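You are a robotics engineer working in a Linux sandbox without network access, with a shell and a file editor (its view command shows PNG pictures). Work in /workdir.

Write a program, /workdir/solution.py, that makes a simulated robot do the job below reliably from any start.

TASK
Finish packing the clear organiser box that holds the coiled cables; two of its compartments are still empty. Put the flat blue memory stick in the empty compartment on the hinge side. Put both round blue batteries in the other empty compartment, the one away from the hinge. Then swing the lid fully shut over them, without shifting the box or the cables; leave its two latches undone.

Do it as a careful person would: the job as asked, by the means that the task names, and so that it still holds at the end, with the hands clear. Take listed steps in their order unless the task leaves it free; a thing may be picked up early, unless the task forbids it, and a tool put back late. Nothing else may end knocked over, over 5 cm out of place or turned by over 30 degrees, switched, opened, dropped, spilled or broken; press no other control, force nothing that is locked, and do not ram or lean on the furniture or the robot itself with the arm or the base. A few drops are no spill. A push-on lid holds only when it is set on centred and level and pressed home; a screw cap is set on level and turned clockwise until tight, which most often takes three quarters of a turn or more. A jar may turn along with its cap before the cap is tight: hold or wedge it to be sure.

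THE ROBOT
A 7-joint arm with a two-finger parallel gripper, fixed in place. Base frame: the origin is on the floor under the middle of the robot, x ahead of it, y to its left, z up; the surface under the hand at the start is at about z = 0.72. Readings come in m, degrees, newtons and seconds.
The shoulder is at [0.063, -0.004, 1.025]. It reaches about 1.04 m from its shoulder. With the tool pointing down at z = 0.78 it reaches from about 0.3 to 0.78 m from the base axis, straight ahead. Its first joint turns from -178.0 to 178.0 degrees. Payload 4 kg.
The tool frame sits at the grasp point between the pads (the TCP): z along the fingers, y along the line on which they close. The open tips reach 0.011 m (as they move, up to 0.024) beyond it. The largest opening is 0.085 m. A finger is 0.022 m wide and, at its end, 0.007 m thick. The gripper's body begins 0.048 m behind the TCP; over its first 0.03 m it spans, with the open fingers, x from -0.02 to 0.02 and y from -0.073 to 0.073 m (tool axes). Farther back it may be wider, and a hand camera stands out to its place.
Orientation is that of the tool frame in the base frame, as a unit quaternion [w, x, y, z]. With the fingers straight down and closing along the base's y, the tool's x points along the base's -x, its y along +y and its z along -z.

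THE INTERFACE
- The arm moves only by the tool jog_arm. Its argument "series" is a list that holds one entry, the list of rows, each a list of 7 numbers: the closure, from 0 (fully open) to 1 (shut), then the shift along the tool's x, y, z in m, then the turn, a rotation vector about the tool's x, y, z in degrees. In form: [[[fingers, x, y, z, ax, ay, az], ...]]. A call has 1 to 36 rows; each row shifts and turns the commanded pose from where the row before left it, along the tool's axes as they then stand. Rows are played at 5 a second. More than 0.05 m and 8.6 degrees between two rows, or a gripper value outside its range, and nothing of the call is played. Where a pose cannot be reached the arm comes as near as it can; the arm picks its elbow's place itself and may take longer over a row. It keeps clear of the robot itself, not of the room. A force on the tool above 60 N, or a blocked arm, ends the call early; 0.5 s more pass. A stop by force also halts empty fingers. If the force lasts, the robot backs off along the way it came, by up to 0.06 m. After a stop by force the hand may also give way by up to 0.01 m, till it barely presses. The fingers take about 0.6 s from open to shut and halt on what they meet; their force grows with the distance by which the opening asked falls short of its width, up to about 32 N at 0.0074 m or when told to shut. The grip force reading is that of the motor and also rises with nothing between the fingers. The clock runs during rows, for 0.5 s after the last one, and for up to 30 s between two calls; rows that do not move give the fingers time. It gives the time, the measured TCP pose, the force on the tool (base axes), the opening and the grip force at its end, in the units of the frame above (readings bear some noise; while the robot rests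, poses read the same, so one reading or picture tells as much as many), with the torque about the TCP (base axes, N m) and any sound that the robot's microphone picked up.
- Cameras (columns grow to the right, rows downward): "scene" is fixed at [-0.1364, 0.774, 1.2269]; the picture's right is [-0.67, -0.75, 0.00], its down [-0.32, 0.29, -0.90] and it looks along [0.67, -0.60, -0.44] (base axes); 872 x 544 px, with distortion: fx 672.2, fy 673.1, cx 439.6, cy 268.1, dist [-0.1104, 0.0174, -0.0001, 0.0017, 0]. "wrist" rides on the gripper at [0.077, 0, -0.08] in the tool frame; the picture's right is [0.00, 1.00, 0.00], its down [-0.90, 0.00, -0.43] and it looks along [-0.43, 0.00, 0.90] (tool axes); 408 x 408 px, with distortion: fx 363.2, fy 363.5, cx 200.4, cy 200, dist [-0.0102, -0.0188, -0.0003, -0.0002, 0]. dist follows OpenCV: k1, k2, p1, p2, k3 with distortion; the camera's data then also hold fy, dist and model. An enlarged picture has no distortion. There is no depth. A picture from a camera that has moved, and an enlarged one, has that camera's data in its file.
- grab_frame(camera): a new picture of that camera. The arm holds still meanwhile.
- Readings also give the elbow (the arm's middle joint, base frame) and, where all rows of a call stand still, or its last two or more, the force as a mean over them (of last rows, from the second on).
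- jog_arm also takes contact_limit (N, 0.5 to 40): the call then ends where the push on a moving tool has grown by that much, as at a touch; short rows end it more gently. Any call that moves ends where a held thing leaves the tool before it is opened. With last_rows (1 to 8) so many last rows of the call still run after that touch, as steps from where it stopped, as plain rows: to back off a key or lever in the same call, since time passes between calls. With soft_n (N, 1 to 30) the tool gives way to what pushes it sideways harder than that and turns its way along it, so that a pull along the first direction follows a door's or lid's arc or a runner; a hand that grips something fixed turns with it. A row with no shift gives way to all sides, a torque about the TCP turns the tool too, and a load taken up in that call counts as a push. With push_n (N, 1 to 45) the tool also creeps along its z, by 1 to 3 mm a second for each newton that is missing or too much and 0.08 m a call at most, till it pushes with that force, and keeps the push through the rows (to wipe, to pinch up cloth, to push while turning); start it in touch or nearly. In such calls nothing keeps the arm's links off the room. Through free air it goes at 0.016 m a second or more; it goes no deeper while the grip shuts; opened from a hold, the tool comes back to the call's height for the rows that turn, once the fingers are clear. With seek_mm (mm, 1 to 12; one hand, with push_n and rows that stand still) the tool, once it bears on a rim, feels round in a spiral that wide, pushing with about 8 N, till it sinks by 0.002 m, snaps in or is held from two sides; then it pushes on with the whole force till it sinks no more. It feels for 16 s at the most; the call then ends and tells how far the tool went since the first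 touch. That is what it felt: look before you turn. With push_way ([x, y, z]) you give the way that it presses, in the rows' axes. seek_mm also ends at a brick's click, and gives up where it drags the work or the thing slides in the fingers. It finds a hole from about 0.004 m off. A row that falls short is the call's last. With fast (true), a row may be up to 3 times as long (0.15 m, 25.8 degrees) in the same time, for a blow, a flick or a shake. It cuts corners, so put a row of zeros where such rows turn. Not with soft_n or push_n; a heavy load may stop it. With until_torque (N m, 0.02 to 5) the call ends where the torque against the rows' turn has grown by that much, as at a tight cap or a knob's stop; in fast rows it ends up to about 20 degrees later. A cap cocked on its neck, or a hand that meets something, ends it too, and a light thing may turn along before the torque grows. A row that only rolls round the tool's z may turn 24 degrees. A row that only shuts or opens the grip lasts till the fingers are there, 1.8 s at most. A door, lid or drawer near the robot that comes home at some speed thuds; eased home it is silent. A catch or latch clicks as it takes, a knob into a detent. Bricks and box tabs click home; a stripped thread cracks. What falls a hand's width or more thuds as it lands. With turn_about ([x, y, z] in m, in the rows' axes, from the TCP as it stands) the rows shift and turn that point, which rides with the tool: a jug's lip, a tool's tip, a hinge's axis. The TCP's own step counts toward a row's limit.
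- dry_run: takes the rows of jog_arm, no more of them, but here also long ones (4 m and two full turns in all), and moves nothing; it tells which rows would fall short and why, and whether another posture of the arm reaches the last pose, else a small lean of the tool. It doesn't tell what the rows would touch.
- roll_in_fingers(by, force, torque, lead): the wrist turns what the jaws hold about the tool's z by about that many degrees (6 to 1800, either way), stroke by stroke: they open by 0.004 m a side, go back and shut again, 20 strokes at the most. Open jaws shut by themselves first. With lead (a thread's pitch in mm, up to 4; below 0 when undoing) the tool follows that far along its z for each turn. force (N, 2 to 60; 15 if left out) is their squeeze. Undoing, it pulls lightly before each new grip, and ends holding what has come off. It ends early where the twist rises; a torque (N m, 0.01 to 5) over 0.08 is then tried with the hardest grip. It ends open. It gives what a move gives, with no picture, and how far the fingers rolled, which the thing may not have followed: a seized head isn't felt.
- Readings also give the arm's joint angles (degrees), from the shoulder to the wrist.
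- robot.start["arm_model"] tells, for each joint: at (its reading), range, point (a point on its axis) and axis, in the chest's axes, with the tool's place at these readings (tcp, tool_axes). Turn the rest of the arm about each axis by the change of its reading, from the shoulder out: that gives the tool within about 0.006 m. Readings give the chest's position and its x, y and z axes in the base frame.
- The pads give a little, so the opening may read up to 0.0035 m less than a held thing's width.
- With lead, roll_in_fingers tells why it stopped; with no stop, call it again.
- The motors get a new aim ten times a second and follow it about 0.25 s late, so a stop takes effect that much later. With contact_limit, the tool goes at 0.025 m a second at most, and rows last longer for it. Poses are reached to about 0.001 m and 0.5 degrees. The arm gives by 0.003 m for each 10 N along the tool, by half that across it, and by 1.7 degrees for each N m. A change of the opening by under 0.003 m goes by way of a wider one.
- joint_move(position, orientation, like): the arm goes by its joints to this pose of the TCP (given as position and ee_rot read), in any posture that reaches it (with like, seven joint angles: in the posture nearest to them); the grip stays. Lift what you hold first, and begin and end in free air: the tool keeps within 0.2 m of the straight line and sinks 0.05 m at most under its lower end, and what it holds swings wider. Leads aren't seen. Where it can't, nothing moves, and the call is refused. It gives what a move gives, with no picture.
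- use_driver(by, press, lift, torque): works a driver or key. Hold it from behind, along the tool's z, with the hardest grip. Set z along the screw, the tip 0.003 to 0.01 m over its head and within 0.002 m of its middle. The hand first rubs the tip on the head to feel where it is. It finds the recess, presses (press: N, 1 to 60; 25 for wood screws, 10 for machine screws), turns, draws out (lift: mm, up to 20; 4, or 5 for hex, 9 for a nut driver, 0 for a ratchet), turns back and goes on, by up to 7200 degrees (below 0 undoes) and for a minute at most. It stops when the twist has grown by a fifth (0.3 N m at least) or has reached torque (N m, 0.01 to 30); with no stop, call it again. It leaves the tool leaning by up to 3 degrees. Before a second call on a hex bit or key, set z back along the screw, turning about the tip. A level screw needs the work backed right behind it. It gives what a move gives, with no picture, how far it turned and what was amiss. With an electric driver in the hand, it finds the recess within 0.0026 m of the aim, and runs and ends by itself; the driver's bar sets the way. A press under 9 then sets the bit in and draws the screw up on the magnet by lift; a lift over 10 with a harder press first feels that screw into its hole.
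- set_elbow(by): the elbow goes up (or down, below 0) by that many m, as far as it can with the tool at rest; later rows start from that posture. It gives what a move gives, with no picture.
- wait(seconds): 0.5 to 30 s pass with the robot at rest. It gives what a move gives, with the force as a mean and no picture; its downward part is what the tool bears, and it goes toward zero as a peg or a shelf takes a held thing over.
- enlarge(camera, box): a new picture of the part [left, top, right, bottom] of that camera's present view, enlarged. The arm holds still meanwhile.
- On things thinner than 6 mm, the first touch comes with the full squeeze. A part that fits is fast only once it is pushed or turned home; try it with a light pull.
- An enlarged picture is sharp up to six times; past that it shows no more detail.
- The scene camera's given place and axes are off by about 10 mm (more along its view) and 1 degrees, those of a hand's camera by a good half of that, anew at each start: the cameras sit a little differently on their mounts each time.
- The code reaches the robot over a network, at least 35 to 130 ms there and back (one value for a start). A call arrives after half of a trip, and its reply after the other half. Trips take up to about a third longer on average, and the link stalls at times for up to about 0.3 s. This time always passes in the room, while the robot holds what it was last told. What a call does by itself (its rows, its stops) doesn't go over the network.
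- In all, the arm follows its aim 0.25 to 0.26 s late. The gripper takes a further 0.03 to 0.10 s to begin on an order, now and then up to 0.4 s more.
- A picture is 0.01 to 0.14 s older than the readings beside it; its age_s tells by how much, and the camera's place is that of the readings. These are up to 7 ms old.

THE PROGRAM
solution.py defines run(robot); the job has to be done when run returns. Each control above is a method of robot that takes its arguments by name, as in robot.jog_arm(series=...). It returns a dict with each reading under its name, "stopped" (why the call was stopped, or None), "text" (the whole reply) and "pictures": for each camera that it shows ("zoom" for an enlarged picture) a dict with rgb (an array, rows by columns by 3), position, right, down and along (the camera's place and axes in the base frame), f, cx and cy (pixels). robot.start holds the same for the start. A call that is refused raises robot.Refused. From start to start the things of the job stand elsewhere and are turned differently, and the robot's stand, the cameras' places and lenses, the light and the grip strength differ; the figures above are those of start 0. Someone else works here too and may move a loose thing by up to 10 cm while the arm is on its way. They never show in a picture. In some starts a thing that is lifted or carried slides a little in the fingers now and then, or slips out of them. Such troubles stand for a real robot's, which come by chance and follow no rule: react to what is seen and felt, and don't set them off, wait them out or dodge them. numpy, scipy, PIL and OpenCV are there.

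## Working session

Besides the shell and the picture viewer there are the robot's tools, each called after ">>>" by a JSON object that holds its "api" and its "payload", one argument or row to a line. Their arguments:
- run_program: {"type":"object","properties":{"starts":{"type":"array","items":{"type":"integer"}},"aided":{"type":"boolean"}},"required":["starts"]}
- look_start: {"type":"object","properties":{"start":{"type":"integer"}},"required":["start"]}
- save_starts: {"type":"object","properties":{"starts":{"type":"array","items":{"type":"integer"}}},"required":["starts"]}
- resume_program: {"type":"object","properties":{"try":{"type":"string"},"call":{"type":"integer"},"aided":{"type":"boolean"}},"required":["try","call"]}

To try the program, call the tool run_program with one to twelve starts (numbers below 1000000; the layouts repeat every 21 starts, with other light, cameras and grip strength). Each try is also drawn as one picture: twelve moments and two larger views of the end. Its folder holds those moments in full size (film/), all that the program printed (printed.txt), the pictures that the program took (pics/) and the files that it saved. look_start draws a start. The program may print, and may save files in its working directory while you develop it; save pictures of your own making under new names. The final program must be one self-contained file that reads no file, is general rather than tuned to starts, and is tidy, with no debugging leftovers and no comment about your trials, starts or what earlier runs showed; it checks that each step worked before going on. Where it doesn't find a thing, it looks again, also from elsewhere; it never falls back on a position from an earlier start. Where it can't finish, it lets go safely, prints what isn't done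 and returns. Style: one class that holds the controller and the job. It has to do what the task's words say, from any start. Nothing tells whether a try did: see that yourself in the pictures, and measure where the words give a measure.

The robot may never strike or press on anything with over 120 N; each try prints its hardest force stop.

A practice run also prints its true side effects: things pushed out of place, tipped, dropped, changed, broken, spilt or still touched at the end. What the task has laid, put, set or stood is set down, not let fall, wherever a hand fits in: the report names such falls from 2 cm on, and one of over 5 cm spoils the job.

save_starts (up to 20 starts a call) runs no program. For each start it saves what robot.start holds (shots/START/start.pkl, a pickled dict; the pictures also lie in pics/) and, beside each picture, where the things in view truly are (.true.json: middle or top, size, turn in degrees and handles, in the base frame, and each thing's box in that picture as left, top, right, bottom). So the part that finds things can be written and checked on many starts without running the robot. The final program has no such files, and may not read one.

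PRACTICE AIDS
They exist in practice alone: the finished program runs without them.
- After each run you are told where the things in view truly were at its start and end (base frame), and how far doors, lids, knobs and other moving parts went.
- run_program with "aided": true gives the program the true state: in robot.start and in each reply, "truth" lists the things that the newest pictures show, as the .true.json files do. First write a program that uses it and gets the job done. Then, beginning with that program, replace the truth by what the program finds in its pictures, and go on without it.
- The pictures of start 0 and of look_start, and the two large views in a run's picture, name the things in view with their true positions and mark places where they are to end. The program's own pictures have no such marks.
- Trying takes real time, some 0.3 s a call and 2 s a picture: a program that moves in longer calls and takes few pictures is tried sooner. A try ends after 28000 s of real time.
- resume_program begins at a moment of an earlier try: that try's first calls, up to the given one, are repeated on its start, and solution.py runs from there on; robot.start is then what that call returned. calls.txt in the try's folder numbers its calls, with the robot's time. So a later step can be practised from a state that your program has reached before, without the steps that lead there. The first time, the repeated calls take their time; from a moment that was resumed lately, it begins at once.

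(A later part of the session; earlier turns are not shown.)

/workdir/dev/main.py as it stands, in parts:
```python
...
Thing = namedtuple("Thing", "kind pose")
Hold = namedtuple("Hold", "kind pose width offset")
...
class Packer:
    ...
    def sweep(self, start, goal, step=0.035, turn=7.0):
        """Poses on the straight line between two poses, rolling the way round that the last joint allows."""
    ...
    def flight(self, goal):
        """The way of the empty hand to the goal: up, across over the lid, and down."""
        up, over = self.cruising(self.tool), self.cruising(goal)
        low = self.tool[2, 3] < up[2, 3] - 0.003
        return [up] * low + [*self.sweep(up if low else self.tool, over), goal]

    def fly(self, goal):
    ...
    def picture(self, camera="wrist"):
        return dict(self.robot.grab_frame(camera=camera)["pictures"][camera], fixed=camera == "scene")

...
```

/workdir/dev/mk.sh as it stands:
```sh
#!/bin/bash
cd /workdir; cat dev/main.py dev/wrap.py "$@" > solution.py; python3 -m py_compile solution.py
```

```bash
cd /workdir; sed -n 470,1000p dev/main.py
```

```text
            slices = [(tail + 0.0003, 1), (neck, 1), (tip, 1)]
        return np.array([(x, *point * size) for x, size in slices[:len(slices) - blue_only] for point in ring])

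    @staticmethod
    def blue(pic):
        rgb = cv2.GaussianBlur(pic["rgb"].astype(np.float32), (0, 0), 0.8)
        return (rgb[..., 2] - rgb[..., 0]) / (rgb[..., 2] + rgb[..., 0] + 12) > 0.26

    @staticmethod
    def blobs(mask, pixel):
        """Outlines of the patches in a mask, largest first; pixel is the size of one pixel in metres."""
        def kernel(size):
            return np.ones((round(size / pixel) | 1,) * 2, np.uint8)

        mask = cv2.morphologyEx(mask.astype(np.uint8), cv2.MORPH_OPEN, kernel(0.001))
        count, labels = cv2.connectedComponents(cv2.dilate(mask, kernel(0.003)))
        labels = labels * mask
        sizes = np.bincount(labels.ravel(), minlength=count) * pixel ** 2
        return [cv2.convexHull(np.argwhere(labels == label)[:, ::-1].astype(np.float32))[:, 0]
                for label in np.argsort(-sizes) if label and sizes[label] > 8e-5]

    def patches(self, pic, within=True):
        """The blue patches of about a thing's size: their outlines, middles on the table and areas."""
        found = []
        for outline in self.blobs(self.blue(pic) & within, (self.camera(pic)[0][2] - self.table) / pic["f"]):
            flat = self.on_plane(pic, outline, self.table + 0.007)
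            area = cv2.contourArea(flat[:, :2].astype(np.float32))
            if 1.5e-4 < area < 3e-3:
                found.append((outline, (flat.max(0) + flat.min(0)) / 2, area))
        return found

    def note_spots(self, pic):
        for _, place, _ in self.patches(pic):
            if 0.25 < np.hypot(*(place - self.shoulder)[:2]) < 0.95:
                self.spots = [spot for spot in self.spots if np.linalg.norm(spot - place) > 0.022] + [place]

    def outline_errors(self, pic, outline, kind, frame):
        """How far the blue part of a thing at this pose overshoots the outline, all round."""
        pixel = np.linalg.norm(frame[:3, 3] - self.camera(pic)[0]) / pic["f"]
        model = self.project(pic, apply(frame, self.surface(kind, True)))
        return ((model @ DIRECTIONS).max(0) - (outline @ DIRECTIONS).max(0)) * pixel

    def fit_thing(self, views, kind, start, spread, offset=0.0):
        """Fits a thing to its outlines; spread is how far x, y, z, yaw and pitch may stray from the start."""
        def unpack(state):
            values = state * spread
            return start @ pose(values[:3], values[3], values[4])

        def misfit(state):
            return np.concatenate([self.outline_errors(*view, kind, unpack(state)) - offset for view in views])

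        state = least_squares(lambda state: np.r_[misfit(state) / 0.0005, state], np.zeros(5), loss="soft_l1").x
        return unpack(state), float(np.sqrt(np.mean(misfit(state) ** 2)))

    def metal_shows(self, pic, kind, frame):
        """How strongly a bright strip shows where a thing at this pose has its metal end."""
        neck = SHAPES[kind].length / 2 - SHAPES[kind].metal
        x, y = np.meshgrid(np.linspace(neck + 0.002, neck + 0.009, 20), np.linspace(-0.0095, 0.0095, 48))
        values, _ = self.sample(pic, self.shade(pic), apply(frame, np.stack([x, y, np.full_like(x, 0.002)], -1)))
        profile = gaussian_filter1d(values.reshape(48, 4, 5).mean(2), 1, 0)
        ground = np.maximum(np.minimum.accumulate(profile), np.minimum.accumulate(profile[::-1])[::-1])
        return (profile - ground)[8:40].mean()

    def identify(self, views):
        """The thing that the outlines in two pictures belong to, or None."""
        fits = []
        for kind, shape in SHAPES.items():
            flat = self.on_plane(*views[0], self.table + shape.height / 2)
            middle, sides, yaw = cv2.minAreaRect((flat[:, :2] * 1000).astype(np.float32))
            start = pose([*np.divide(middle, 1000), flat[0, 2]], yaw + 90 * (sides[1] > sides[0])) @ pose((shape.metal / 2, 0, 0))
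            frame, misfit = self.fit_thing(views, kind, start, np.array([0.02, 0.02, 0.006, 30, 8]))
            turned = frame @ pose((-shape.metal, 0, 0), 180)
            frame = max(frame, turned, key=lambda option: sum(self.metal_shows(pic, kind, option) for pic, _ in views))
            fits.append((misfit, Thing(kind, frame)))
        misfit, thing = min(fits, key=lambda fit: fit[0])
        return thing if misfit < 0.002 else None

    def stereo(self, target, reach):
        """Two close-ups of the target from places along the hinge's direction, and the last wide picture."""
        pics = []
        points = target + self.grid(reach * 1.01, reach * 0.5).reshape(-1, 3)
        for index in range(2):
            if index:
                away = self.box[:3, 0] * np.sign((target - self.camera(wide)[0]) @ self.box[:3, 0])
                self.follow([shifted(self.tool, 0.07 * away)], rest=2)
            wide = self.picture()
            pics.append(self.close_up(wide, points))
        return pics, wide

    def inspect(self, spot):
        """Looks closely at the blue thing nearest to a spot; gives it and a wide picture round it."""
        self.grip(1)
        for _ in range(3):
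            inward = self.box[:3, 0] * np.sign((self.shoulder - spot) @ self.box[:3, 0])
            if not self.look_down(spot - 0.035 * inward):
                break
            wide = self.picture()
            self.note_spots(wide)
            places = [place for _, place, _ in self.patches(wide) if not self.is_packed(place)]
            if not places:
                break
            previous, spot = spot, min(places, key=lambda place: np.linalg.norm(place - spot))
            if np.linalg.norm(spot - previous) > 0.025:
                continue
            pics, wide = self.stereo(spot, 0.04)
            views = [(pic, min(patches, key=lambda patch: np.linalg.norm(patch[1] - spot))[0])
                     for pic in pics if (patches := self.patches(pic))]
            thing = self.identify(views) if len(views) == 2 else None
            if thing:
                return thing, wide
        return None, None

    def is_packed(self, place):
        return any(np.linalg.norm((thing.pose[:3, 3] - place)[:2]) < 0.02 for things in self.packed.values() for thing in things)

    def seek(self, kind):
        """Finds a thing of this kind that is not packed yet."""
        others = []

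        def nearby():
            while (spots := [spot for spot in self.spots if not self.is_packed(spot)
                             and all(np.linalg.norm((spot - other)[:2]) > 0.022 for other in others)]):
                spot = min(spots, key=lambda spot: np.linalg.norm(spot - self.tool[:3, 3]))
                self.spots = [other for other in self.spots if other is not spot]
                thing, wide = self.inspect(spot)
                if thing and thing.kind == kind:
                    return thing, wide
                others.extend([spot, thing.pose[:3, 3]] if thing else [spot])
            return None

        found = nearby()
        for radii in ((0.58,), (0.7, 0.42)):
            if found is None:
                others.clear()
                found = next(filter(None, (nearby() for _ in self.survey(radii))), None)
        if found is None:
            raise Trouble(f"no further {kind} was found")
        return found

    def take_stock(self):
        """Looks into the two compartments and notes what lies properly in each."""
        self.grip(1)
        for attempt in range(2):
            target = apply(self.box, np.array([self.column, 0, 0.008]))
            self.look_down(target - 0.035 * self.box[:3, 0])
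            pics, wide = self.stereo(target, 0.062)
            if self.refresh_box(wide):
                break
            if attempt or not self.measure_box(self.box, []):
                self.find_box()
        self.note_spots(wide)
        for kind, row in ROWS.items():
            cell = apply(self.box, self.corners((self.column - CELL_X - 0.002, row - CELL_Y - 0.001, 0.008),
                                                (self.column + CELL_X + 0.002, row + CELL_Y + 0.001, 0.008)))
            first, second = (self.patches(pic, self.region(pic, cell)) for pic in pics)
            self.packed[kind] = []
            for outline, place, area in first if second else []:
                twin = min(second, key=lambda patch: np.linalg.norm(patch[1] - place))
                if kind == "battery" and min(area, twin[2]) > 9.5e-4:
                    self.packed[kind] += [Thing(kind, pose(place))] * 2
                    continue
                thing = self.identify([(pics[0], outline), (pics[1], twin[0])])
                if thing and thing.kind == kind and apply(thing.pose, self.surface(kind))[:, 2].max() < self.table + RIM_Z:
                    self.packed[kind].append(thing)

    # ------------------------------------------------------------------ clearances

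    @staticmethod
    def tip(width):
        """How far the fingertips reach beyond the TCP at this opening."""
        return np.sqrt(0.0575 ** 2 - (width / 2 - 0.0057) ** 2) - 0.0332

    def hand(self, width):
        """Points on the outside of the hand at this opening, in the tool's frame."""
        half, tip = width / 2, self.tip(width)
        pad = [(0.011, half, 0), (0.011, half + 0.0065, 0), (0.011, half + 0.0065, 0.037), (0.014, half + 0.012, 0.04),
               (0.0175, half + 0.013, 0.062), (0.02, 0.022, 0.115)]
        back = [(0, half + 0.0065, 0), (0.009, half + 0.0115, 0.0065), (0.009, half + 0.013, 0.01), (0.009, half + 0.013, 0.037),
                (0.009, half + 0.03, 0.045), (0.007, 0.066, 0.092), (0.012, 0.042, 0.11)]
        points = [point for chain in (pad, back) for a, b in zip(chain, chain[1:])
                  for point in np.linspace(a, b, 2 + int(np.linalg.norm(np.subtract(a, b)) / 0.008))[:-1]]
        fingers = [(x * i, y * j, tip - height) for x, y, height in points for i in (-1, 1) for j in (-1, 1)]
        body = [(radius * np.cos(a), radius * np.sin(a), z) for radius, z in ((0.038, -0.094), (0.04, -0.14), (0.047, -0.2))
                for a in np.arange(16) * np.pi / 8]
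        block = self.corners((-0.054, -0.018, -0.126), (-0.033, 0.018, -0.084))
        camera = [(x, y, z) for x, z in ((0.087, -0.085), (0.097, -0.107), (0.064, -0.096), (0.05, -0.105)) for y in (-0.013, 0.013)]
        bracket = self.corners((0.04, -0.046, -0.164), (0.079, 0.046, -0.141))
        return np.vstack([fingers, body, block, camera, bracket])

    @staticmethod
    def distance(*excess):
        """Signed distance to a block, from how far a point lies beyond its faces along each axis."""
        return np.sqrt(sum(np.maximum(part, 0) ** 2 for part in excess)) + np.minimum(np.maximum.reduce(excess), 0)

    def gaps(self, points):
        """Distances of points to the box's walls and cables, and to its lid."""
        x, y, z = np.moveaxis(apply(np.linalg.inv(self.box), points), -1, 0)
        outside = np.maximum(np.abs(x) - RIM_X, np.abs(y) - RIM_Y) - 0.0015
        inside = np.minimum(CELL_X - np.abs(x - self.column), CELL_Y - np.abs(np.abs(y) - ROWS["stick"]))
        walls = self.distance(np.maximum(outside, inside), z - RIM_Z)
        cables = self.distance(np.maximum(outside + 0.003, CELL_X + 0.003 - np.abs(x - self.column)), z - RIM_Z - 0.008)
        x, y, z = np.moveaxis(apply(np.linalg.inv(self.lid_frame(self.box, self.lid)), points), -1, 0)
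        length = (LID_LENGTH + LATCH_LENGTH) / 2
        lid = self.distance(np.abs(x) - RIM_X - 0.0015, np.abs(y + length) - length,
                            np.abs(z - LID_THICKNESS / 2) - LID_THICKNESS / 2 - 0.001)
        return np.minimum(walls, cables), lid

    def crowding(self, points):
        walls, lid = self.gaps(points)
        return shortfall(walls, 0.0045, 0.002) + shortfall(lid, 0.011, 0.004)

    def gap_to(self, thing, points):
        shape = SHAPES[thing.kind]
        x, y, z = np.moveaxis(apply(np.linalg.inv(thing.pose), points), -1, 0)
        return self.distance(np.abs(x) - shape.length / 2, np.hypot(y, z) - shape.width / 2)

    def clutter(self, pic, thing):
        """A cost for hand points near what lies round a thing: low things of colour, and tall bright bedding."""
        rgb, cell, reach = cv2.blur(pic["rgb"].astype(np.float32), (3, 3)), 0.002, 0.16
        middle = np.array([*thing.pose[:2, 3], self.table])
        plane = middle + self.grid(reach, cell)
        wood = np.median(self.sample(pic, rgb[..., 2].copy(), middle + self.grid(0.045, cell))[0])
        bright = rgb[..., 2] > 1.9 * wood + 10
        box = np.vstack([apply(self.box, self.corners((-0.105, -0.07, 0), (0.105, 0.075, RIM_Z))),
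                         apply(self.lid_frame(self.box, self.lid), self.corners((-0.105, -0.15, 0), (0.105, 0, 0.008)))])
        bright &= ~self.region(pic, box)
        small = bright | self.blue(pic) | (rgb[..., 0] > 2 * rgb[..., 1] + 10)
        small &= ~self.region(pic, apply(thing.pose, self.surface(thing.kind) * (1.12, 1.3, 1)))
        low, seen = self.sample(pic, small.astype(np.float32), plane + [0, 0, 0.009])
        free = cv2.distanceTransform(((low < 0.5) | ~seen).astype(np.uint8), cv2.DIST_L2, 5).clip(0, 100) * cell
        tall, _ = self.sample(pic, bright.astype(np.float32), plane + [0, 0, 0.055])
        tall = cv2.morphologyEx((tall > 0.5).astype(np.uint8), cv2.MORPH_OPEN, np.ones((15, 15), np.uint8))
        depth = cv2.distanceTransform(cv2.dilate(tall, np.ones((7, 7), np.uint8)), cv2.DIST_L2, 5).clip(0, 100) * cell
        bedding = np.where(depth > 0, np.minimum(0.06 + 0.9 * depth, 0.19), -1)

        def cost(points):
            local = points - middle
            where = np.moveaxis((local[..., 1::-1] + reach) / cell, -1, 0)
            gaps = self.distance(map_coordinates(free, where, order=1, mode="nearest"), local[..., 2] - 0.02)
            heads = local[..., 2] - map_coordinates(bedding, where, order=0, mode="nearest")
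            return np.minimum(shortfall(gaps, 0.005, 0.004), 2) + np.tanh(shortfall(heads, 0.012, 0.03)) * 2

        return cost

    # ------------------------------------------------------------------ planning

    def plan_release(self, kind, in_hand):
        """The cost and the tool's pose of the best way to lay a thing, held like this, in its compartment."""
        shape, row = SHAPES[kind], ROWS[kind]
        body = apply(in_hand, self.surface(kind))
        hand = self.hand(shape.width + 0.004)
        rest = self.box[2, 3] + FLOOR_Z

        def rate(states):
            x, y, rise, yaw, pitch, roll = states.T
            tools = self.box @ pose(np.column_stack([self.column + x, row + y, 0 * x]), yaw, pitch, roll) @ np.linalg.inv(in_hand)
            points = apply(tools, np.vstack([body, hand]))
            lift = rest - points[..., 2].min(1) + np.abs(rise)
            points[..., 2] += lift[:, None]
            tools[:, 2, 3] += lift
            drop = points[:, :len(body), 2].mean(1) - rest - shape.height / 2
            cost = self.crowding(points[:, :len(body)]) + self.crowding(points[:, len(body):]) + (drop / 0.008) ** 2
            cost += self.strain(tools) + (pitch / 30) ** 2 + (roll / 60) ** 2
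            for other in self.packed[kind]:
                cost += shortfall(self.gap_to(other, points), 0.002, 0.0015)
            if kind == "battery" and not self.packed[kind]:
                cost += (0.012 - y) / 0.008
            return cost, tools

        yaws = (40, -40, 140, -140) if kind == "stick" else (0, 180)
        starts = [(0, y, rise) for y in (-0.007, 0.007) for rise in (0.002, 0.014)] if self.packed[kind] else [(0, 0, 0)]
        states = np.array([(*start, yaw, 0, 0) for yaw in yaws for start in starts], float)
        moves = np.vstack([np.zeros(6), np.eye(6), -np.eye(6)]) * (0.003, 0.003, 0.003, 6, 6, 6)
        for scale in (1, 1, 1, 1, 0.5, 0.5, 0.5, 0.5, 0.25, 0.25, 0.25, 0.12, 0.12):
            trials = states[:, None] + moves * scale
            cost = rate(trials.reshape(-1, 6))[0].reshape(len(states), -1)
            states = trials[np.arange(len(states)), cost.argmin(1)]
            states = states[cost.min(1) < cost.min() * 3 + 10]
        cost, tools = rate(states)
        return float(cost.min()), tools[np.argmin(cost)]

    def plan_grasps(self, thing, wide):
        """Ways to pick a thing up, best first: the tool's pose, the opening, and the pose of the release."""
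        shape, clutter = SHAPES[thing.kind], self.clutter(wide, thing)
        level = thing.pose.copy()
        if level[2, 3] - self.table < shape.height / 2 + 0.006:
            level = pose([*level[:2, 3], min(level[2, 3], self.table + shape.height / 2 + 0.002)],
                         np.degrees(np.arctan2(level[1, 0], level[0, 0])))
        rolls = (0,) if thing.kind == "stick" else (0, -12, 12, -24, 24)
        openings = shape.width + np.array([0.013, 0.008])
        options = []
        for yaw, lean, along in itertools.product((0, 180), (0, -12, 12, -22, 22, -30, 30), (-0.007, 0, 0.007)):
            picks = []
            for roll, opening in itertools.product(rolls, openings):
                tool = pose((along, 0, 0), roll=roll) @ hand_pose(yaw=yaw, lean=lean) @ pose((0, 0, -self.tip(shape.width)))
                lowest = apply(tool, self.hand(shape.width))[:, 2].min() + shape.height / 2
                tool = level @ tool @ pose((0, 0, lowest / -tool[2, 2]))
                points = apply(tool, self.hand(opening))
                cost = (self.crowding(points) + clutter(points) + self.strain(tool) + self.strain(raised(tool, 0.04))
                        + (lean / 40) ** 2 + (roll / 18) ** 2 + (along / 0.016) ** 2 + 0.3 * (opening < openings[0]))
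                picks.append((float(cost), tool, opening))
            options.append(min(picks, key=lambda pick: pick[0]))
        plans = []
        for cost, tool, opening in sorted(options, key=lambda option: option[0]):
            if cost > 40 or len(plans) >= 12 and cost > min(plan[0] for plan in plans):
                break
            more, release = self.plan_release(thing.kind, self.gripped(tool, level))
            plans.append((cost + more, tool, opening, release))
        return [plan[1:] for plan in sorted(plans, key=lambda plan: plan[0])]

    @staticmethod
    def gripped(tool, frame):
        """The pose in the hand that a thing takes when the fingers shut on it."""
        local = np.linalg.inv(tool) @ frame
        along = local[:3, 0] * (1, 0, 1) / np.hypot(local[0, 0], local[2, 0])
        across = np.array([0, np.sign(local[1, 1]), 0])
        local[:3, :3], local[1, 3] = np.column_stack([along, across, np.cross(along, across)]), 0
        return local

    def hovering(self, tool, kind, in_hand):
        """The pose over this one at which the hand and what it holds clear the rim."""
        lowest = apply(tool, np.vstack([apply(in_hand, self.surface(kind)), self.hand(SHAPES[kind].width)]))[:, 2].min()
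        return raised(tool, max(self.table + RIM_Z + 0.015 - lowest, 0.02))

    def route(self, start, goal, kind, in_hand):
        """A low way from pose to pose for the hand with a thing in it, round the lid and beside the cables."""
        points = np.vstack([apply(in_hand, self.surface(kind)), self.hand(SHAPES[kind].width)])
        height = max(start[2, 3], goal[2, 3])
        ring = [apply(self.box, np.array([x, y, height - self.table])) for x in (-0.2, self.column, 0.2)
                for y in (-0.16, -0.03, 0.05, 0.19) if x != self.column or abs(y) > 0.1]
        way = goal[:3, 3] - start[:3, 3]
        early = start[:3, 3] + way * min(0.1 / max(np.linalg.norm(way), 1e-6), 0.5)

        def leg(first, last):
            poses = self.sweep(first, last, 0.02, 6.0)
            walls, lid = self.gaps(apply(poses, points))
            x, y, z = apply(np.linalg.inv(self.box), (poses @ in_hand)[:, :3, 3]).T
            astray = ((np.abs(x) < RIM_X) & (np.abs(y) < RIM_Y)
                      & ((np.abs(x - self.column) > CELL_X + 0.003) | (np.abs(y - ROWS[kind]) > CELL_Y)))
            risk = shortfall(walls, 0.008, 0.003) + shortfall(lid, 0.012, 0.003) + self.strain(poses) / 3
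            return risk.max() + 0.02 * len(poses) + 0.3 * astray.sum() + 8 * max(z.max() - 0.07, 0), list(poses)

        def stops(frame, places):
            return [shifted(frame, place - frame[:3, 3]) for place in places]

        firsts = stops(start, [start[:3, 3], early, *ring]) + [self.cruising(start)]
        lasts = stops(goal, [goal[:3, 3], *ring]) + [self.cruising(goal)]
        outs = [leg(start, stop) for stop in firsts]
        ins = [leg(stop, goal) for stop in lasts]
        far = np.linalg.norm(way) > 0.2
        best = (np.inf, None)
        for i, j in sorted(itertools.product(range(len(outs)), range(len(ins))), key=lambda at: outs[at[0]][0] + ins[at[1]][0]):
            cost = outs[i][0] + ins[j][0] + 0.5 * (far and i == 0)
            if cost < best[0]:
                more, middle = leg(firsts[i], lasts[j])
                best = min(best, (cost + more, outs[i][1] + middle + ins[j][1]), key=lambda option: option[0])
        return best[1]

    # ------------------------------------------------------------------ picking and placing

    def outline_near(self, pic, mask, kind, frame):
        """The outline of the largest blue patch about a thing that is expected at this pose."""
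        near = self.region(pic, apply(frame, self.surface(kind) * (1.7, 1.8, 1.8)))
        outlines = self.blobs(mask & near, np.linalg.norm(frame[:3, 3] - self.camera(pic)[0]) / pic["f"])
        return outlines[0] if outlines else None

    def pick(self, thing, wide, avoid):
        """Picks a thing up; tells whether it is held. Grasps that met something are added to avoid."""
        kind, shape = thing.kind, SHAPES[thing.kind]
        for grasp, opening, release in self.plan_grasps(thing, wide):
            if any(angle_between(grasp, other) < 15 and np.linalg.norm((grasp - other)[:3, 3]) < 0.02 for other in avoid):
                continue
            in_hand = self.gripped(grasp, thing.pose)
            lifted, hover = self.hovering(grasp, kind, in_hand), self.hovering(release, kind, in_hand)
            if self.reachable([*self.flight(grasp), lifted, *self.route(lifted, hover, kind, in_hand)[::2], hover, release]):
                break
        else:
            raise Trouble(f"the {kind} lies where the hand cannot take it")
        self.grip(opening)
        self.fly(raised(grasp, 0.1))
        if self.lower(raised(grasp, 0.03), 0.008, 5.0):
            avoid.append(grasp)
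            return False
        pic = self.picture()
        outline = self.outline_near(pic, self.blue(pic), kind, thing.pose)
        if outline is None:
            return False
        frame, misfit = self.fit_thing([(pic, outline)], kind, thing.pose, np.array([0.01, 0.01, 0.001, 10, 1]))
        if misfit > 0.0015 or np.linalg.norm((frame - thing.pose)[:3, 3]) > 0.006 or angle_between(frame, thing.pose) > 8:
            return False
        grasp = shifted(grasp, (frame - thing.pose)[:3, 3] * (1, 1, 0))
        self.settle(raised(grasp, 0.03))
        if not self.lower(raised(grasp, 0.005), 0.003):
            self.lower(raised(grasp, -0.003), 0.001)
        if self.tool[2, 3] > grasp[2, 3] + 0.004:
            avoid.append(grasp)
            return False
        self.follow([raised(self.tool, 0.0007)])
        self.grip(0)
        width = self.reading["grip_width"]
        if not shape.width - 0.005 < width < shape.width + 0.002:
            self.grip(opening)
            return False
        pic, frame = self.picture(), self.tool @ self.gripped(self.tool, frame)
        outline, offset = self.outline_near(pic, self.blue(pic), kind, frame), 0.0
        if outline is not None:
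            frame, _ = self.fit_thing([(pic, outline)], kind, frame, np.array([0.005, 0.002, 0.0007, 1, 1]))
            offset = self.outline_errors(pic, outline, kind, frame).clip(-0.001, 0.001)
        self.held = Hold(kind, np.linalg.inv(self.tool) @ frame, width, offset)
        self.follow([self.hovering(self.tool, kind, self.held.pose)], 0.008)
        return self.holding()

    def holding(self):
        if self.held and self.reading["grip_width"] < self.held.width - 0.005:
            self.spots.append(np.array([*self.tool[:2, 3], self.table + 0.007]))
            self.held = None
        return self.held is not None

    def check_hold(self):
        """Measures how the thing sits in the fingers now; gives the last picture taken for it."""
        kind, mask = self.held.kind, True
        for step in ((0, 0, 0), (0, -0.02, 0.005), (0.02, 0, 0.015)):
            self.follow([shifted(self.tool, self.box[:3, :3] @ step)], 0.01, rest=1)
            if not self.holding():
                return None
            pic, frame = self.picture(), self.tool @ self.held.pose
            mask = mask & self.blue(pic)
            outline = self.outline_near(pic, mask, kind, frame)
            if outline is not None:
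                frame, misfit = self.fit_thing([(pic, outline)], kind, frame, np.array([0.01, 0.001, 0.004, 1, 10]), self.held.offset)
                if misfit < 0.0005:
                    break
        if outline is not None and misfit < 0.0015:
            self.held = self.held._replace(pose=np.linalg.inv(self.tool) @ frame)
        return pic

    def place(self):
        """Carries the held thing to its compartment and lays it there; tells whether it was let go there."""
        kind = self.held.kind
        for _ in range(6):
            _, release = self.plan_release(kind, self.held.pose)
            hover = self.hovering(release, kind, self.held.pose)
            if not self.follow(self.route(self.tool, hover, kind, self.held.pose), 0.025, 7.0) and self.holding():
                raise Trouble("the arm was stopped on its way: " + self.reading["stopped"])
            pic = self.check_hold() if self.holding() else None
            if pic is None:
                return False
            self.refresh_box(pic)
            _, release = self.plan_release(kind, self.held.pose)
            hover = self.hovering(release, kind, self.held.pose)
            if angle_between(hover, self.tool) > 20:
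                continue
            self.follow([hover], 0.008, 4.0, rest=1)
            self.settle(hover)
            if not self.lower(raised(release, 0.004)):
                self.lower(raised(release, -0.002), 0.001)
            if not self.holding():
                return False
            if self.tool[2, 3] < release[2, 3] + 0.005:
                self.held = None
                self.grip(SHAPES[kind].width + 0.004)
                self.follow([raised(self.tool, 0.03)], 0.004)
                return True
            self.follow([hover], 0.005)
        raise Trouble(f"the {kind} does not go into its compartment")

    def pack(self, kind, count):
        avoid = []
        for _ in range(8):
            if len(self.packed[kind]) >= count:
                return
            if self.pick(*self.seek(kind), avoid):
                self.place()
                self.withdraw()
                self.take_stock()
            else:
                self.withdraw()
        if len(self.packed[kind]) < count:
            raise Trouble(f"the {kind} could not be packed")

    def withdraw(self):
        self.follow([raised(self.tool, 0.03)], 0.01)
        self.follow([self.cruising(self.tool)], 0.025)

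    # ------------------------------------------------------------------ the lid

    def lid_path(self, side, tilt, lean, gap):
        """Poses that bring the lid down with its free edge between the fingers and sliding towards the lower tip."""
        poses = []
        for angle in np.r_[np.arange(self.lid, 20, -2.5), np.arange(18, 2.9, -1.5)]:
            share = min((self.lid - angle) / (self.lid - 25), 1)
            depth = np.interp(angle, (3, 30, 90), (0.004, 0.013, 0.02))
            edge = apply(self.lid_frame(self.box, angle), np.array([0, -LID_LENGTH, 0]))
            frame = shifted(self.box, edge - self.box[:3, 3]) @ pose(roll=tilt * share + (90 - self.lid) * (1 - share))
            spare = (gap - LID_THICKNESS) / 2 * max(1 - (self.lid - angle) / 10, 0)
            tool = pose((0, gap / 2 - spare, 0)) @ hand_pose(yaw=side, lean=lean) @ pose((0, 0, -self.tip(gap)))
            poses.append(frame @ raised(tool, 0.011 * abs(np.sin(np.radians(lean))) - depth))
        return np.array(poses)

    def look_at_lid(self):
        """Tells whether the lid still stands up, and notes its angle."""
        self.grip(1)
        pics = []
        for x in (0.06, -0.06):
            self.look_down(apply(self.box, np.array([x, -0.03, 0])), 0.45)
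            pics.append(self.picture())
        score, angle = self.find_lid(pics, self.box)
        if score > 0.2:
            self.lid = angle
        return score > 0.2

    def swing_lid(self):
        gap, options = 0.025, []
        for side, tilt, lean in itertools.product((0, 180), (38, 28, 18), (0, -15, 15, -28, 28)):
            path = self.lid_path(side, tilt, lean, gap)
            options.append((self.strain(path).max() + (38 - tilt) / 15 + (lean / 25) ** 2, path))
        for _, path in sorted(options, key=lambda option: option[0]):
            above = shifted(path[0], -0.045 * self.lid_frame(self.box, self.lid)[:3, 1])
            away = shifted(path[-1], self.box[:3, :3] @ (0, -0.014, 0))
            if self.reachable([*self.flight(above), *path[::2], away]):
                break
        else:
            raise Trouble("the arm cannot follow the lid")
        self.grip(gap)
        self.fly(above)
        self.settle(above)
        if self.follow([path[0]], 0.004, contact_limit=3.0):
            self.follow(path[:-8])
            self.follow(path[-8:], 0.002)
            self.follow([away], 0.0015)
            self.follow([shifted(away, self.box[:3, :3] @ (0, -0.015, 0.01))], 0.01)
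```

```bash
cd /workdir; sed -n 1000,1100p dev/main.py; cat dev/data.py; ls runs; wc -l dev/main.py
```

```text
            self.follow([shifted(away, self.box[:3, :3] @ (0, -0.015, 0.01))], 0.01)
        self.withdraw()

    def press_lid(self):
        """Presses lightly on the front of the lid; tells whether it lies on the rim."""
        options = self.box @ hand_pose((0, -0.045, RIM_Z + LID_THICKNESS + self.tip(0)), np.arange(0, 360, 90))
        shut = options[np.argmin(self.strain(options))]
        self.grip(0.002)
        self.fly(raised(shut, 0.04))
        touched = self.lower(raised(shut, 0.008), 0.004, 6.0) or self.lower(raised(shut, -0.005), 0.001, 6.0)
        height = self.tool[2, 3] - shut[2, 3]
        self.follow([raised(self.tool, 0.01)], 0.002)
        self.withdraw()
        return touched and height < 0.003

    def shut_lid(self):
        self.look_at_lid()
        for _ in range(3):
            self.swing_lid()
            if not self.look_at_lid() and self.press_lid():
                return
        raise Trouble("the lid is not fully shut")

    # ------------------------------------------------------------------ the job

    def let_go(self):
        """Sets down whatever is held, beside the box, and takes the hand clear."""
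        if self.holding():
            beside = apply(self.box, np.array([np.copysign(0.17, self.column), -0.05, 0]))
            over = self.hovering(self.tool, self.held.kind, self.held.pose)
            self.follow([over, shifted(over, (beside - over[:3, 3]) * (1, 1, 0))], 0.01, contact_limit=5.0)
            self.lower(raised(self.tool, self.table - self.tool[2, 3]), 0.003)
            self.grip(self.held.width + 0.008)
        self.withdraw()

    def run(self):
        steps = [("finding the box", self.find_box),
                 ("packing the memory stick", lambda: self.pack("stick", 1)),
                 ("packing the first battery", lambda: self.pack("battery", 1)),
                 ("packing the second battery", lambda: self.pack("battery", 2)),
                 ("shutting the lid", self.shut_lid)]
        for index, (_, step) in enumerate(steps):
            try:
                step()
            except (Trouble, self.robot.Refused) as trouble:
                print(f"Stopped: {trouble}. Not done: {', '.join(name for name, _ in steps[index:])}.")
                self.let_go()
                return
        print("The stick and both batteries are packed and the lid is shut.")


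def run(robot):
    Packer(robot).run()
import pickle,numpy as np,cv2,glob
from scipy.spatial.transform import Rotation as Rot
def load(i):
    f=sorted(glob.glob(f'/workdir/runs/00[56]_start{i}/log.pkl'))[-1]
    L=pickle.load(open(f,'rb'))
    for l in L:
        if l['tag']!='start': l['pic']=list(l['o']['pictures'].values())[0]
    T=L[-1]['o']['truth']
    comp={t['name']:t for t in T}
    lid=comp['organiser box lid']; yaw=comp['organiser box back right compartment']['yaw']
    Rb=Rot.from_euler('z',yaw,degrees=True).as_matrix()
    cs=[np.array(comp['organiser box back right compartment']['top'])-Rb@[0.0668,0.0314,0],np.array(comp['organiser box front right compartment']['top'])-Rb@[0.0668,-0.0314,0],np.array(lid['pivot'])-Rb@[0,0.0657,0]]
    c=np.mean(cs,0); c[2]=0.72
    return L,T,c,yaw
def gam(a,g=0.6): return (255*(a/255.)**g).astype('uint8')
def proj(pic,P):
    d=P-pic['position']; z=d@pic['along']; x=d@pic['right']/z; y=d@pic['down']/z
    if 'dist' in pic:
        k1,k2,p1,p2,k3=pic['dist']; r=x*x+y*y; k=1+k1*r+k2*r*r
        x,y=x*k+2*p1*x*y+p2*(r+2*x*x),y*k+p1*(r+2*y*y)+2*p2*x*y
    return np.stack([pic['f']*x+pic['cx'],pic.get('fy',pic['f'])*y+pic['cy']],-1)
def rect(pic,c,yaw,z,hx,hy,res):
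    Rb=Rot.from_euler('z',yaw,degrees=True).as_matrix()
    X,Y=np.meshgrid(np.arange(-hx,hx,res),np.arange(hy,-hy,-res))
    P=np.stack([X,Y,0*X],-1)@Rb.T+[c[0],c[1],z]
    uv=proj(pic,P).astype('float32')
    return cv2.remap(pic['rgb'],uv[...,0],uv[...,1],cv2.INTER_CUBIC)
002_start20
003_start3
004_start3
005_start0
005_start1
005_start10
005_start2
005_start3
005_start4
005_start5
005_start6
005_start7
005_start8
005_start9
006_start18
007_start15
008_start15
009_start3
1052 dev/main.py
```

```bash
cd /workdir; python3 - <<'E'
import re
s=open('dev/main.py').read()
s=s.replace("""        low = self.tool[2, 3] < up[2, 3] - 0.003
        return [up] * low + [*self.sweep(up if low else self.tool, over), goal]
""","""        if self.tool[2, 3] < up[2, 3] - 0.003:
            return [up, *self.sweep(up, over), goal]
        return [*self.sweep(self.tool, over), goal]
""")
open('dev/main.py','w').write(s)
E
dev/mk.sh
```

```text
(no output)
```

>>> {"api": "run_program", "payload": {
  "starts": [3],
  "aided": true
}}

```text
start 3: the program ran to its end; ended at 209 s after 154 calls; force stops 0; side effects: none; picture: runs/010_start3/film.png
truly, at the start (base frame, m): usb stick middle [0.567, 0.332, 0.724], turned 74.0 degrees; organiser box back right compartment top [0.267, 0.459, 0.722], turned 0.0 degrees; aa battery middle [0.32, 0.309, 0.727], turned -24.0 degrees; organiser box front right compartment top [0.267, 0.396, 0.722], turned 0.0 degrees; aa battery middle [0.501, 0.534, 0.727], turned 43.0 degrees; organiser box lid middle [0.2, 0.497, 0.813], turned to 87.7 degrees (shut 0.0, open 200.0); marker pen middle [0.3, 0.237, 0.729], turned 0.0 degrees; coiled ivory cable small plug middle [0.21, 0.371, 0.734], turned -92.0 degrees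; coiled ivory cable wide plug middle [0.206, 0.414, 0.734], turned -71.0 degrees; coiled ivory cable middle [0.198, 0.395, 0.727]; back middle coiled white cable wide plug middle [0.206, 0.445, 0.735], turned 132.0 degrees; clear organiser box middle [0.2, 0.425, 0.733], turned 0.0 degrees
truly, at the end (base frame, m): usb stick middle [0.567, 0.332, 0.724], turned 74.0 degrees; organiser box back right compartment top [0.267, 0.459, 0.722], turned 0.0 degrees; aa battery middle [0.32, 0.309, 0.727], turned -24.0 degrees; organiser box front right compartment top [0.267, 0.396, 0.722], turned 0.0 degrees; aa battery middle [0.501, 0.534, 0.727], turned 43.0 degrees; organiser box lid middle [0.2, 0.497, 0.813], turned to 87.7 degrees (shut 0.0, open 200.0); marker pen middle [0.3, 0.237, 0.729], turned 0.0 degrees; right bench drawer middle [0.549, 0.444, 0.593], slid to 0.0 (shut 0.0, open 0.36); coiled ivory cable small plug middle [0.21, 0.371, 0.734], turned -92.0 degrees; coiled ivory cable wide plug middle [0.206, 0.414, 0.734], turned -71.0 degrees; coiled ivory cable middle [0.198, 0.395, 0.727]; back middle coiled white cable wide plug middle [0.206, 0.445, 0.735], turned 132.0 degrees; clear organiser box middle [0.2, 0.425, 0.733], turned 0.0 degrees; back middle coiled white cable middle [0.202, 0.461, 0.727]
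truly, parts that move: organiser box lid turns from 0 (shut) to 200 (open) degrees: 87.7 at the start, 87.7 to 87.7 on the way, 87.7 at the end; right organiser box latch turns from 0 (shut) to 110 (open) degrees: 88 at the start, 88 to 88 on the way, 88 at the end; left organiser box latch turns from 0 (shut) to 110 (open) degrees: 88 at the start, 88 to 88 on the way, 88 at the end; right bench drawer slides from 0 (shut) to 360 (open) mm: 0 at the start, 0 to 0 on the way, 0 at the end
Stopped: the stick could not be packed. Not done: packing the memory stick, packing the first battery, packing the second battery, shutting the lid.
```

```bash
cd /workdir; cut -c1-220 runs/010_start3/dbg.txt | head -60; ls runs/010_start3 runs/010_start3/pics | head -40
```

```text
[16] lid [ 0.53 88.  ]
[16] lid [ 0.13 56.  ]
[16] measure_box True ([200.6, 427.3, 719.9], [-0.4, 0.0, 0.0], 88.0, 0.0668, [3.1, 0.7, 0.9, 10.8, -9.0, -5.0])
[24]   fit 2 stick [-3.3, 0.4, 5.4] [2.5, -40.2] misfit 1.5
[24]   fit 2 battery [-0.9, 0.2, -3.1] [-0.3, 1.1] misfit 0.9
[24] inspect [322.2, 299.7] ('battery', [320.1, 309.8, 723.9], [155.7, 1.1, -0.0])
[32]   fit 2 stick [-0.8, 0.0, -1.1] [-0.9, -17.5] misfit 0.6
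[32]   fit 2 battery [-0.2, 0.7, 6.9] [0.2, -0.6] misfit 1.4
[32] inspect [561.7, 324.5] ('stick', [567.2, 332.6, 723.3], [72.4, -17.5, 0.0])
[32] grasp [8.5, 0.0, 20.5] [0.0, 39.5, 180.0] 31.0 n 25 t 1.7
[37]   lower False [0.9, 0.5, 1.6] 0.0306
[38] PICK False 0.0306 [38.5, 72.7, -3.0, 33.4, 14.5, 92.9, 30.8] t 65.1
[48]   fit 2 stick [-0.3, -0.2, -3.1] [0.1, 5.8] misfit 0.6
[48]   fit 2 battery [-0.5, 0.0, 9.4] [0.6, 2.4] misfit 1.3
[48] inspect [565.9, 328.1] ('stick', [567.9, 332.6, 721.3], [73.4, 5.8, 0.0])
[48] grasp [-0.3, -0.0, 22.1] [0.0, 16.2, 180.0] 31.0 n 24 t 1.6
[53]   lower False [1.0, 0.0, 0.1] 0.0316
[54] PICK False 0.0316 [38.3, 72.5, -3.9, 34.4, 15.6, 91.8, 31.3] t 84.6
[64]   fit 2 stick [-0.2, -0.2, -2.8] [0.0, 3.4] misfit 0.5
[64]   fit 2 battery [-0.4, 0.0, 9.9] [0.4, 2.0] misfit 1.3
[64] inspect [566.0, 327.8] ('stick', [568.1, 332.5, 721.6], [73.3, 3.4, 0.0])
[64] grasp [0.6, 0.0, 22.1] [0.0, 18.6, 180.0] 31.0 n 24 t 1.5
[69]   lower False [-1.2, 0.2, 0.8] 0.0308
[70] PICK False 0.0308 [38.0, 72.1, -4.7, 35.1, 15.9, 91.5, 31.0] t 104.0
[80]   fit 2 stick [-0.5, -0.3, -1.7] [0.0, -1.8] misfit 0.6
[80]   fit 2 battery [-0.5, -0.0, 10.1] [0.6, 2.3] misfit 1.4
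[80] inspect [565.8, 327.7] ('stick', [567.8, 332.4, 722.7], [73.3, -1.8, 0.0])
[80] grasp [2.6, -0.0, 22.0] [0.0, 23.8, 180.0] 31.0 n 24 t 1.5
[85]   lower False [1.2, -0.7, 1.2] 0.0312
[86] PICK False 0.0312 [38.0, 72.5, -5.0, 34.3, 16.7, 92.2, 30.7] t 123.4
[96]   fit 2 stick [-0.4, -0.1, -3.5] [0.1, 3.4] misfit 0.6
[96]   fit 2 battery [-0.6, 0.1, 9.1] [0.5, 1.3] misfit 1.4
[96] inspect [565.7, 327.7] ('stick', [568.0, 332.5, 720.9], [73.5, 3.4, 0.0])
[96] grasp [0.6, 0.0, 22.1] [0.0, 18.6, 180.0] 31.0 n 24 t 1.6
[101]   lower False [0.6, -0.1, -0.7] 0.0304
[102] PICK False 0.0304 [38.0, 72.7, -5.4, 34.5, 17.1, 91.8, 30.8] t 143.2
[112]   fit 2 stick [-0.5, 0.0, -4.0] [0.3, 5.2] misfit 0.6
[112]   fit 2 battery [-0.7, 0.2, 8.4] [0.8, 2.2] misfit 1.4
[112] inspect [566.1, 327.6] ('stick', [567.8, 332.5, 720.4], [73.5, 5.2, -0.0])
[112] grasp [-0.1, 0.0, 22.1] [0.0, 16.8, 180.0] 31.0 n 24 t 1.5
[117]   lower False [1.2, -0.7, -0.3] 0.0313
[118] PICK False 0.0313 [38.0, 72.7, -5.5, 34.5, 17.4, 91.8, 30.7] t 162.4
[128]   fit 2 stick [-0.3, -0.0, -4.0] [-0.0, 3.2] misfit 0.5
[128]   fit 2 battery [-0.4, 0.2, 8.6] [0.3, 1.8] misfit 1.4
[128] inspect [565.9, 328.0] ('stick', [567.9, 332.4, 720.4], [73.4, 3.2, 0.0])
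[128] grasp [0.7, -0.0, 22.1] [0.0, 18.8, 180.0] 31.0 n 23 t 3.4
[133]   lower False [-0.3, 0.1, -1.4] 0.0305
[134] PICK False 0.0305 [37.8, 73.0, -5.9, 34.1, 17.3, 92.2, 30.8] t 184.3
[144]   fit 2 stick [-0.3, -0.0, -4.1] [0.0, 3.0] misfit 0.5
[144]   fit 2 battery [-0.5, 0.2, 8.5] [0.4, 1.1] misfit 1.4
[144] inspect [566.1, 327.5] ('stick', [568.0, 332.5, 720.3], [73.3, 3.0, -0.0])
[144] grasp [0.8, 0.0, 22.1] [0.0, 19.0, 180.0] 31.0 n 24 t 1.5
[149]   lower False [1.0, 1.4, -0.7] 0.0306
[150] PICK False 0.0306 [37.9, 73.5, -5.9, 32.8, 17.5, 93.0, 30.4] t 203.3
runs/010_start3:
calls.txt
dbg.txt
film
film.png
log.pkl
pics
printed.txt
solution.py

runs/010_start3/pics:
000_scene.json
000_scene.png
000_wrist.json
000_wrist.png
002_scene.json
002_scene.png
005_wrist.json
005_wrist.png
008_wrist.json
008_wrist.png
011_zoom.json
011_zoom.png
013_zoom.json
013_zoom.png
016_zoom.json
016_zoom.png
019_zoom.json
019_zoom.png
021_zoom.json
021_zoom.png
025_wrist.json
025_wrist.png
026_wrist.json
026_wrist.png
027_zoom.json
027_zoom.png
029_wrist.json
029_wrist.png
030_zoom.json
```

```bash
cd /workdir; cat > dev/lg.py <<'E'
import pickle,sys,numpy as np,cv2,glob
sys.path.insert(0,'/workdir/dev')
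import main as M
from main import *
def load(run):
    f=sorted(glob.glob(f'/workdir/runs/{run}*/log.pkl'))[-1]
    return pickle.load(open(f,'rb'))
def pics(L): return {n:list(o['pictures'].values())[0] for n,name,a,o in L if name in('grab_frame','enlarge')}
def gam(a,g=0.6): return (255*(a/255.)**g).astype('uint8')
def state(L,n,tag=None):
    st=[(m,t,d) for m,name,t,d in L if name=='state' and m<=n and (tag is None or t==tag)][-1][2]
    p=Packer.__new__(Packer); p.__dict__.update(st)
    p.packed={k:[Thing(*t) for t in v] for k,v in st['packed'].items()}
    if st['held']: p.held=Hold(*st['held'])
    return p
def sheet(ims,name,cols=4,size=None):
    if size: ims=[cv2.resize(i,(size,size*i.shape[0]//i.shape[1])) for i in ims]
    h=max(i.shape[0] for i in ims); w=max(i.shape[1] for i in ims); cols=min(cols,len(ims)); rows=-(-len(ims)//cols)
    S=np.zeros((h*rows,w*cols,3),'uint8')
    for k,i in enumerate(ims): S[k//cols*h:k//cols*h+i.shape[0],k%cols*w:k%cols*w+i.shape[1]]=i
    cv2.imwrite(f'/workdir/v/{name}.png',S[...,::-1])
def lab(im,t): im=np.ascontiguousarray(im); cv2.putText(im,str(t),(4,16),0,0.55,(255,255,0),1); return im
if __name__=='__main__':
    L=load(sys.argv[1]); P=pics(L)
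    ns=[int(a) for a in sys.argv[2:]]
    if not ns: print(list(P))
    else: sheet([lab(gam(P[n]['rgb']),n) for n in ns],'s')
E
python3 dev/lg.py 010; python3 dev/lg.py 010 21 22 24 29 32 38 54 70
```

```text
[2, 4, 6, 8, 10, 12, 14, 16, 19, 20, 21, 23, 24, 27, 28, 29, 31, 32, 38, 43, 44, 45, 47, 48, 54, 59, 60, 61, 63, 64, 70, 75, 76, 77, 79, 80, 86, 91, 92, 93, 95, 96, 102, 107, 108, 109, 111, 112, 118, 123, 124, 125, 127, 128, 134, 139, 140, 141, 143, 144, 150]Traceback (most recent call last):
  File "/workdir/dev/lg.py", line 27, in <module>
    else: sheet([lab(gam(P[n]['rgb']),n) for n in ns],'s')
                         ~^^^
KeyError: 22
```

View /workdir/v/s.png

```text
The path /workdir/v/s.png does not exist. Please provide a valid path.
```

```bash
cd /workdir; python3 dev/lg.py 010 20 21 24 28 29 32 38 54; head -30 runs/010_start3/calls.txt | cut -c1-150
```

```text
1 0.8 s jog_arm
2 0.9 s grab_frame
3 6.6 s jog_arm
4 6.7 s grab_frame
5 12.5 s jog_arm
6 12.6 s grab_frame
7 17.9 s jog_arm
8 18.1 s enlarge
9 22.2 s jog_arm
10 22.3 s enlarge
11 26.8 s jog_arm
12 26.9 s enlarge
13 34.5 s jog_arm
14 34.6 s enlarge
15 38.9 s jog_arm
16 39.0 s enlarge
17 41.7 s jog_arm
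18 44.1 s jog_arm
19 44.2 s grab_frame
20 44.4 s grab_frame
21 44.5 s enlarge
22 45.9 s jog_arm
23 46.0 s grab_frame
24 46.1 s enlarge
25 47.4 s jog_arm
26 50.4 s jog_arm
27 50.5 s grab_frame
28 50.6 s grab_frame
29 50.8 s enlarge
30 52.2 s jog_arm
```

View /workdir/v/s.png

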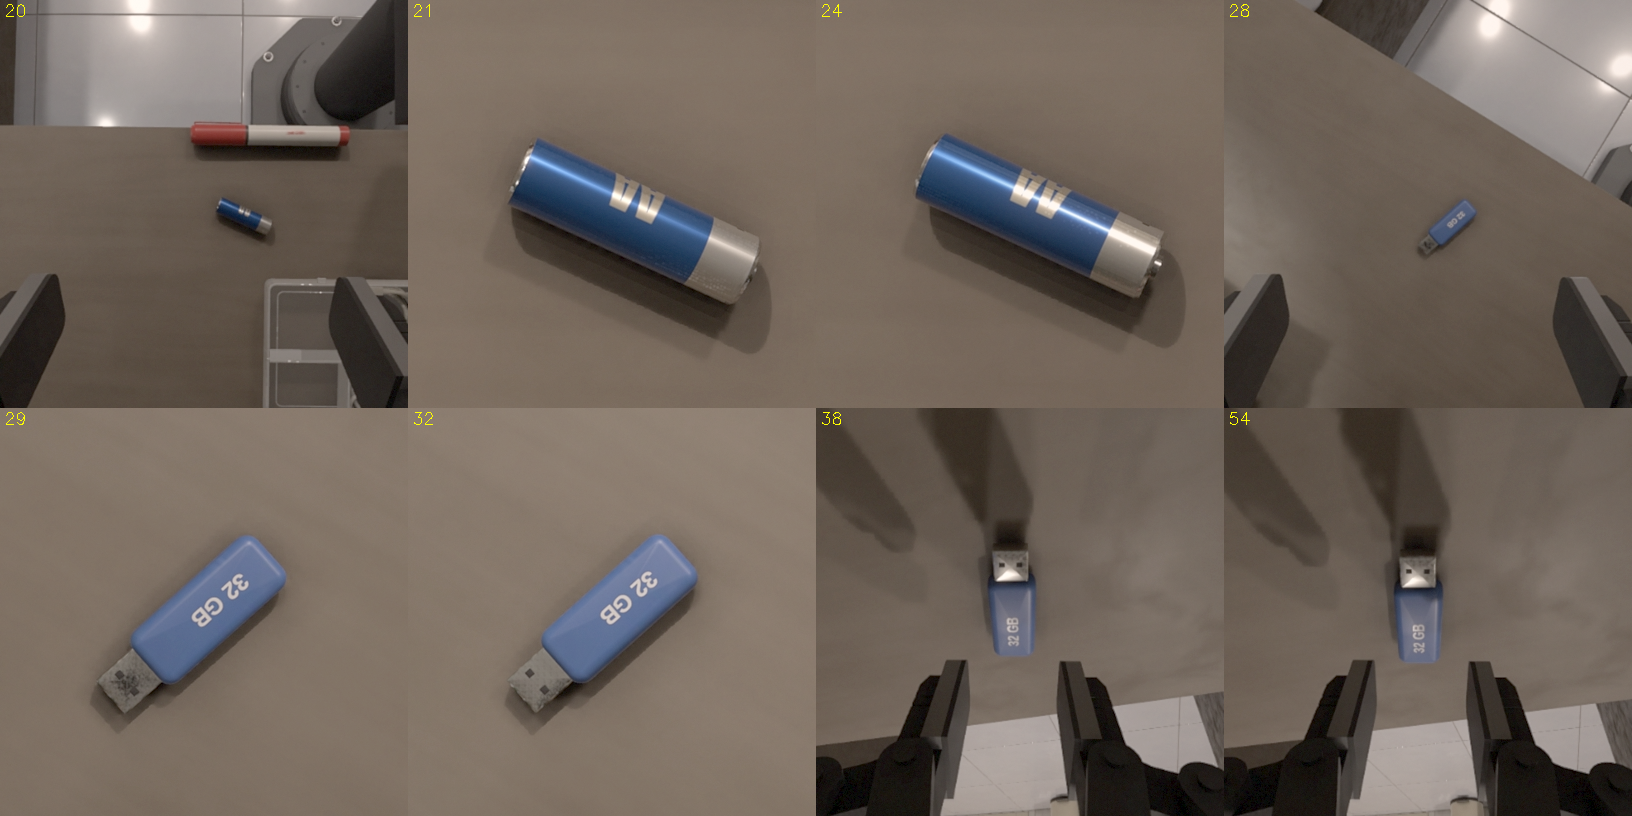

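```bash
cd /workdir; python3 - <<'E'
import sys; sys.path.insert(0,'dev')
from lg import *
L=load('010');P=pics(L)
ims=[]
for n in (21,29,38,54):
    rgb=cv2.GaussianBlur(P[n]['rgb'].astype('f4'),(0,0),.8)
    b=(rgb[...,2]-rgb[...,0])/(rgb[...,2]+rgb[...,0]+12)
    ims.append(cv2.applyColorMap(np.clip((b+.3)/1*255,0,255).astype('u1'),cv2.COLORMAP_JET)[...,::-1])
    print(n,np.percentile(b[b>0.05],[5,25,50,75,95]).round(2),np.median(b).round(2), rgb[b>.15].mean(0))
print(P[38]['rgb'][170:250:8,200])
sheet(ims,'s')
E
```

```text
21 [0.15 0.43 0.49 0.53 0.57] -0.19 [19.733929 36.05181  64.62091 ]
29 [0.14 0.28 0.32 0.34 0.36] -0.18 [48.972828 62.554207 97.738556]
38 [0.07 0.11 0.15 0.21 0.28] -0.16 [37.889248 42.386627 60.307083]
54 [0.07 0.11 0.15 0.2  0.29] -0.16 [35.881294 40.189507 57.34914 ]
[[153 138 128]
 [ 17  21  35]
 [ 44  46  65]
 [ 50  53  69]
 [ 58  60  75]
 [112 105 108]
 [128 121 123]
 [ 66  69  85]
 [125 116 118]
 [ 58  62  84]]
```

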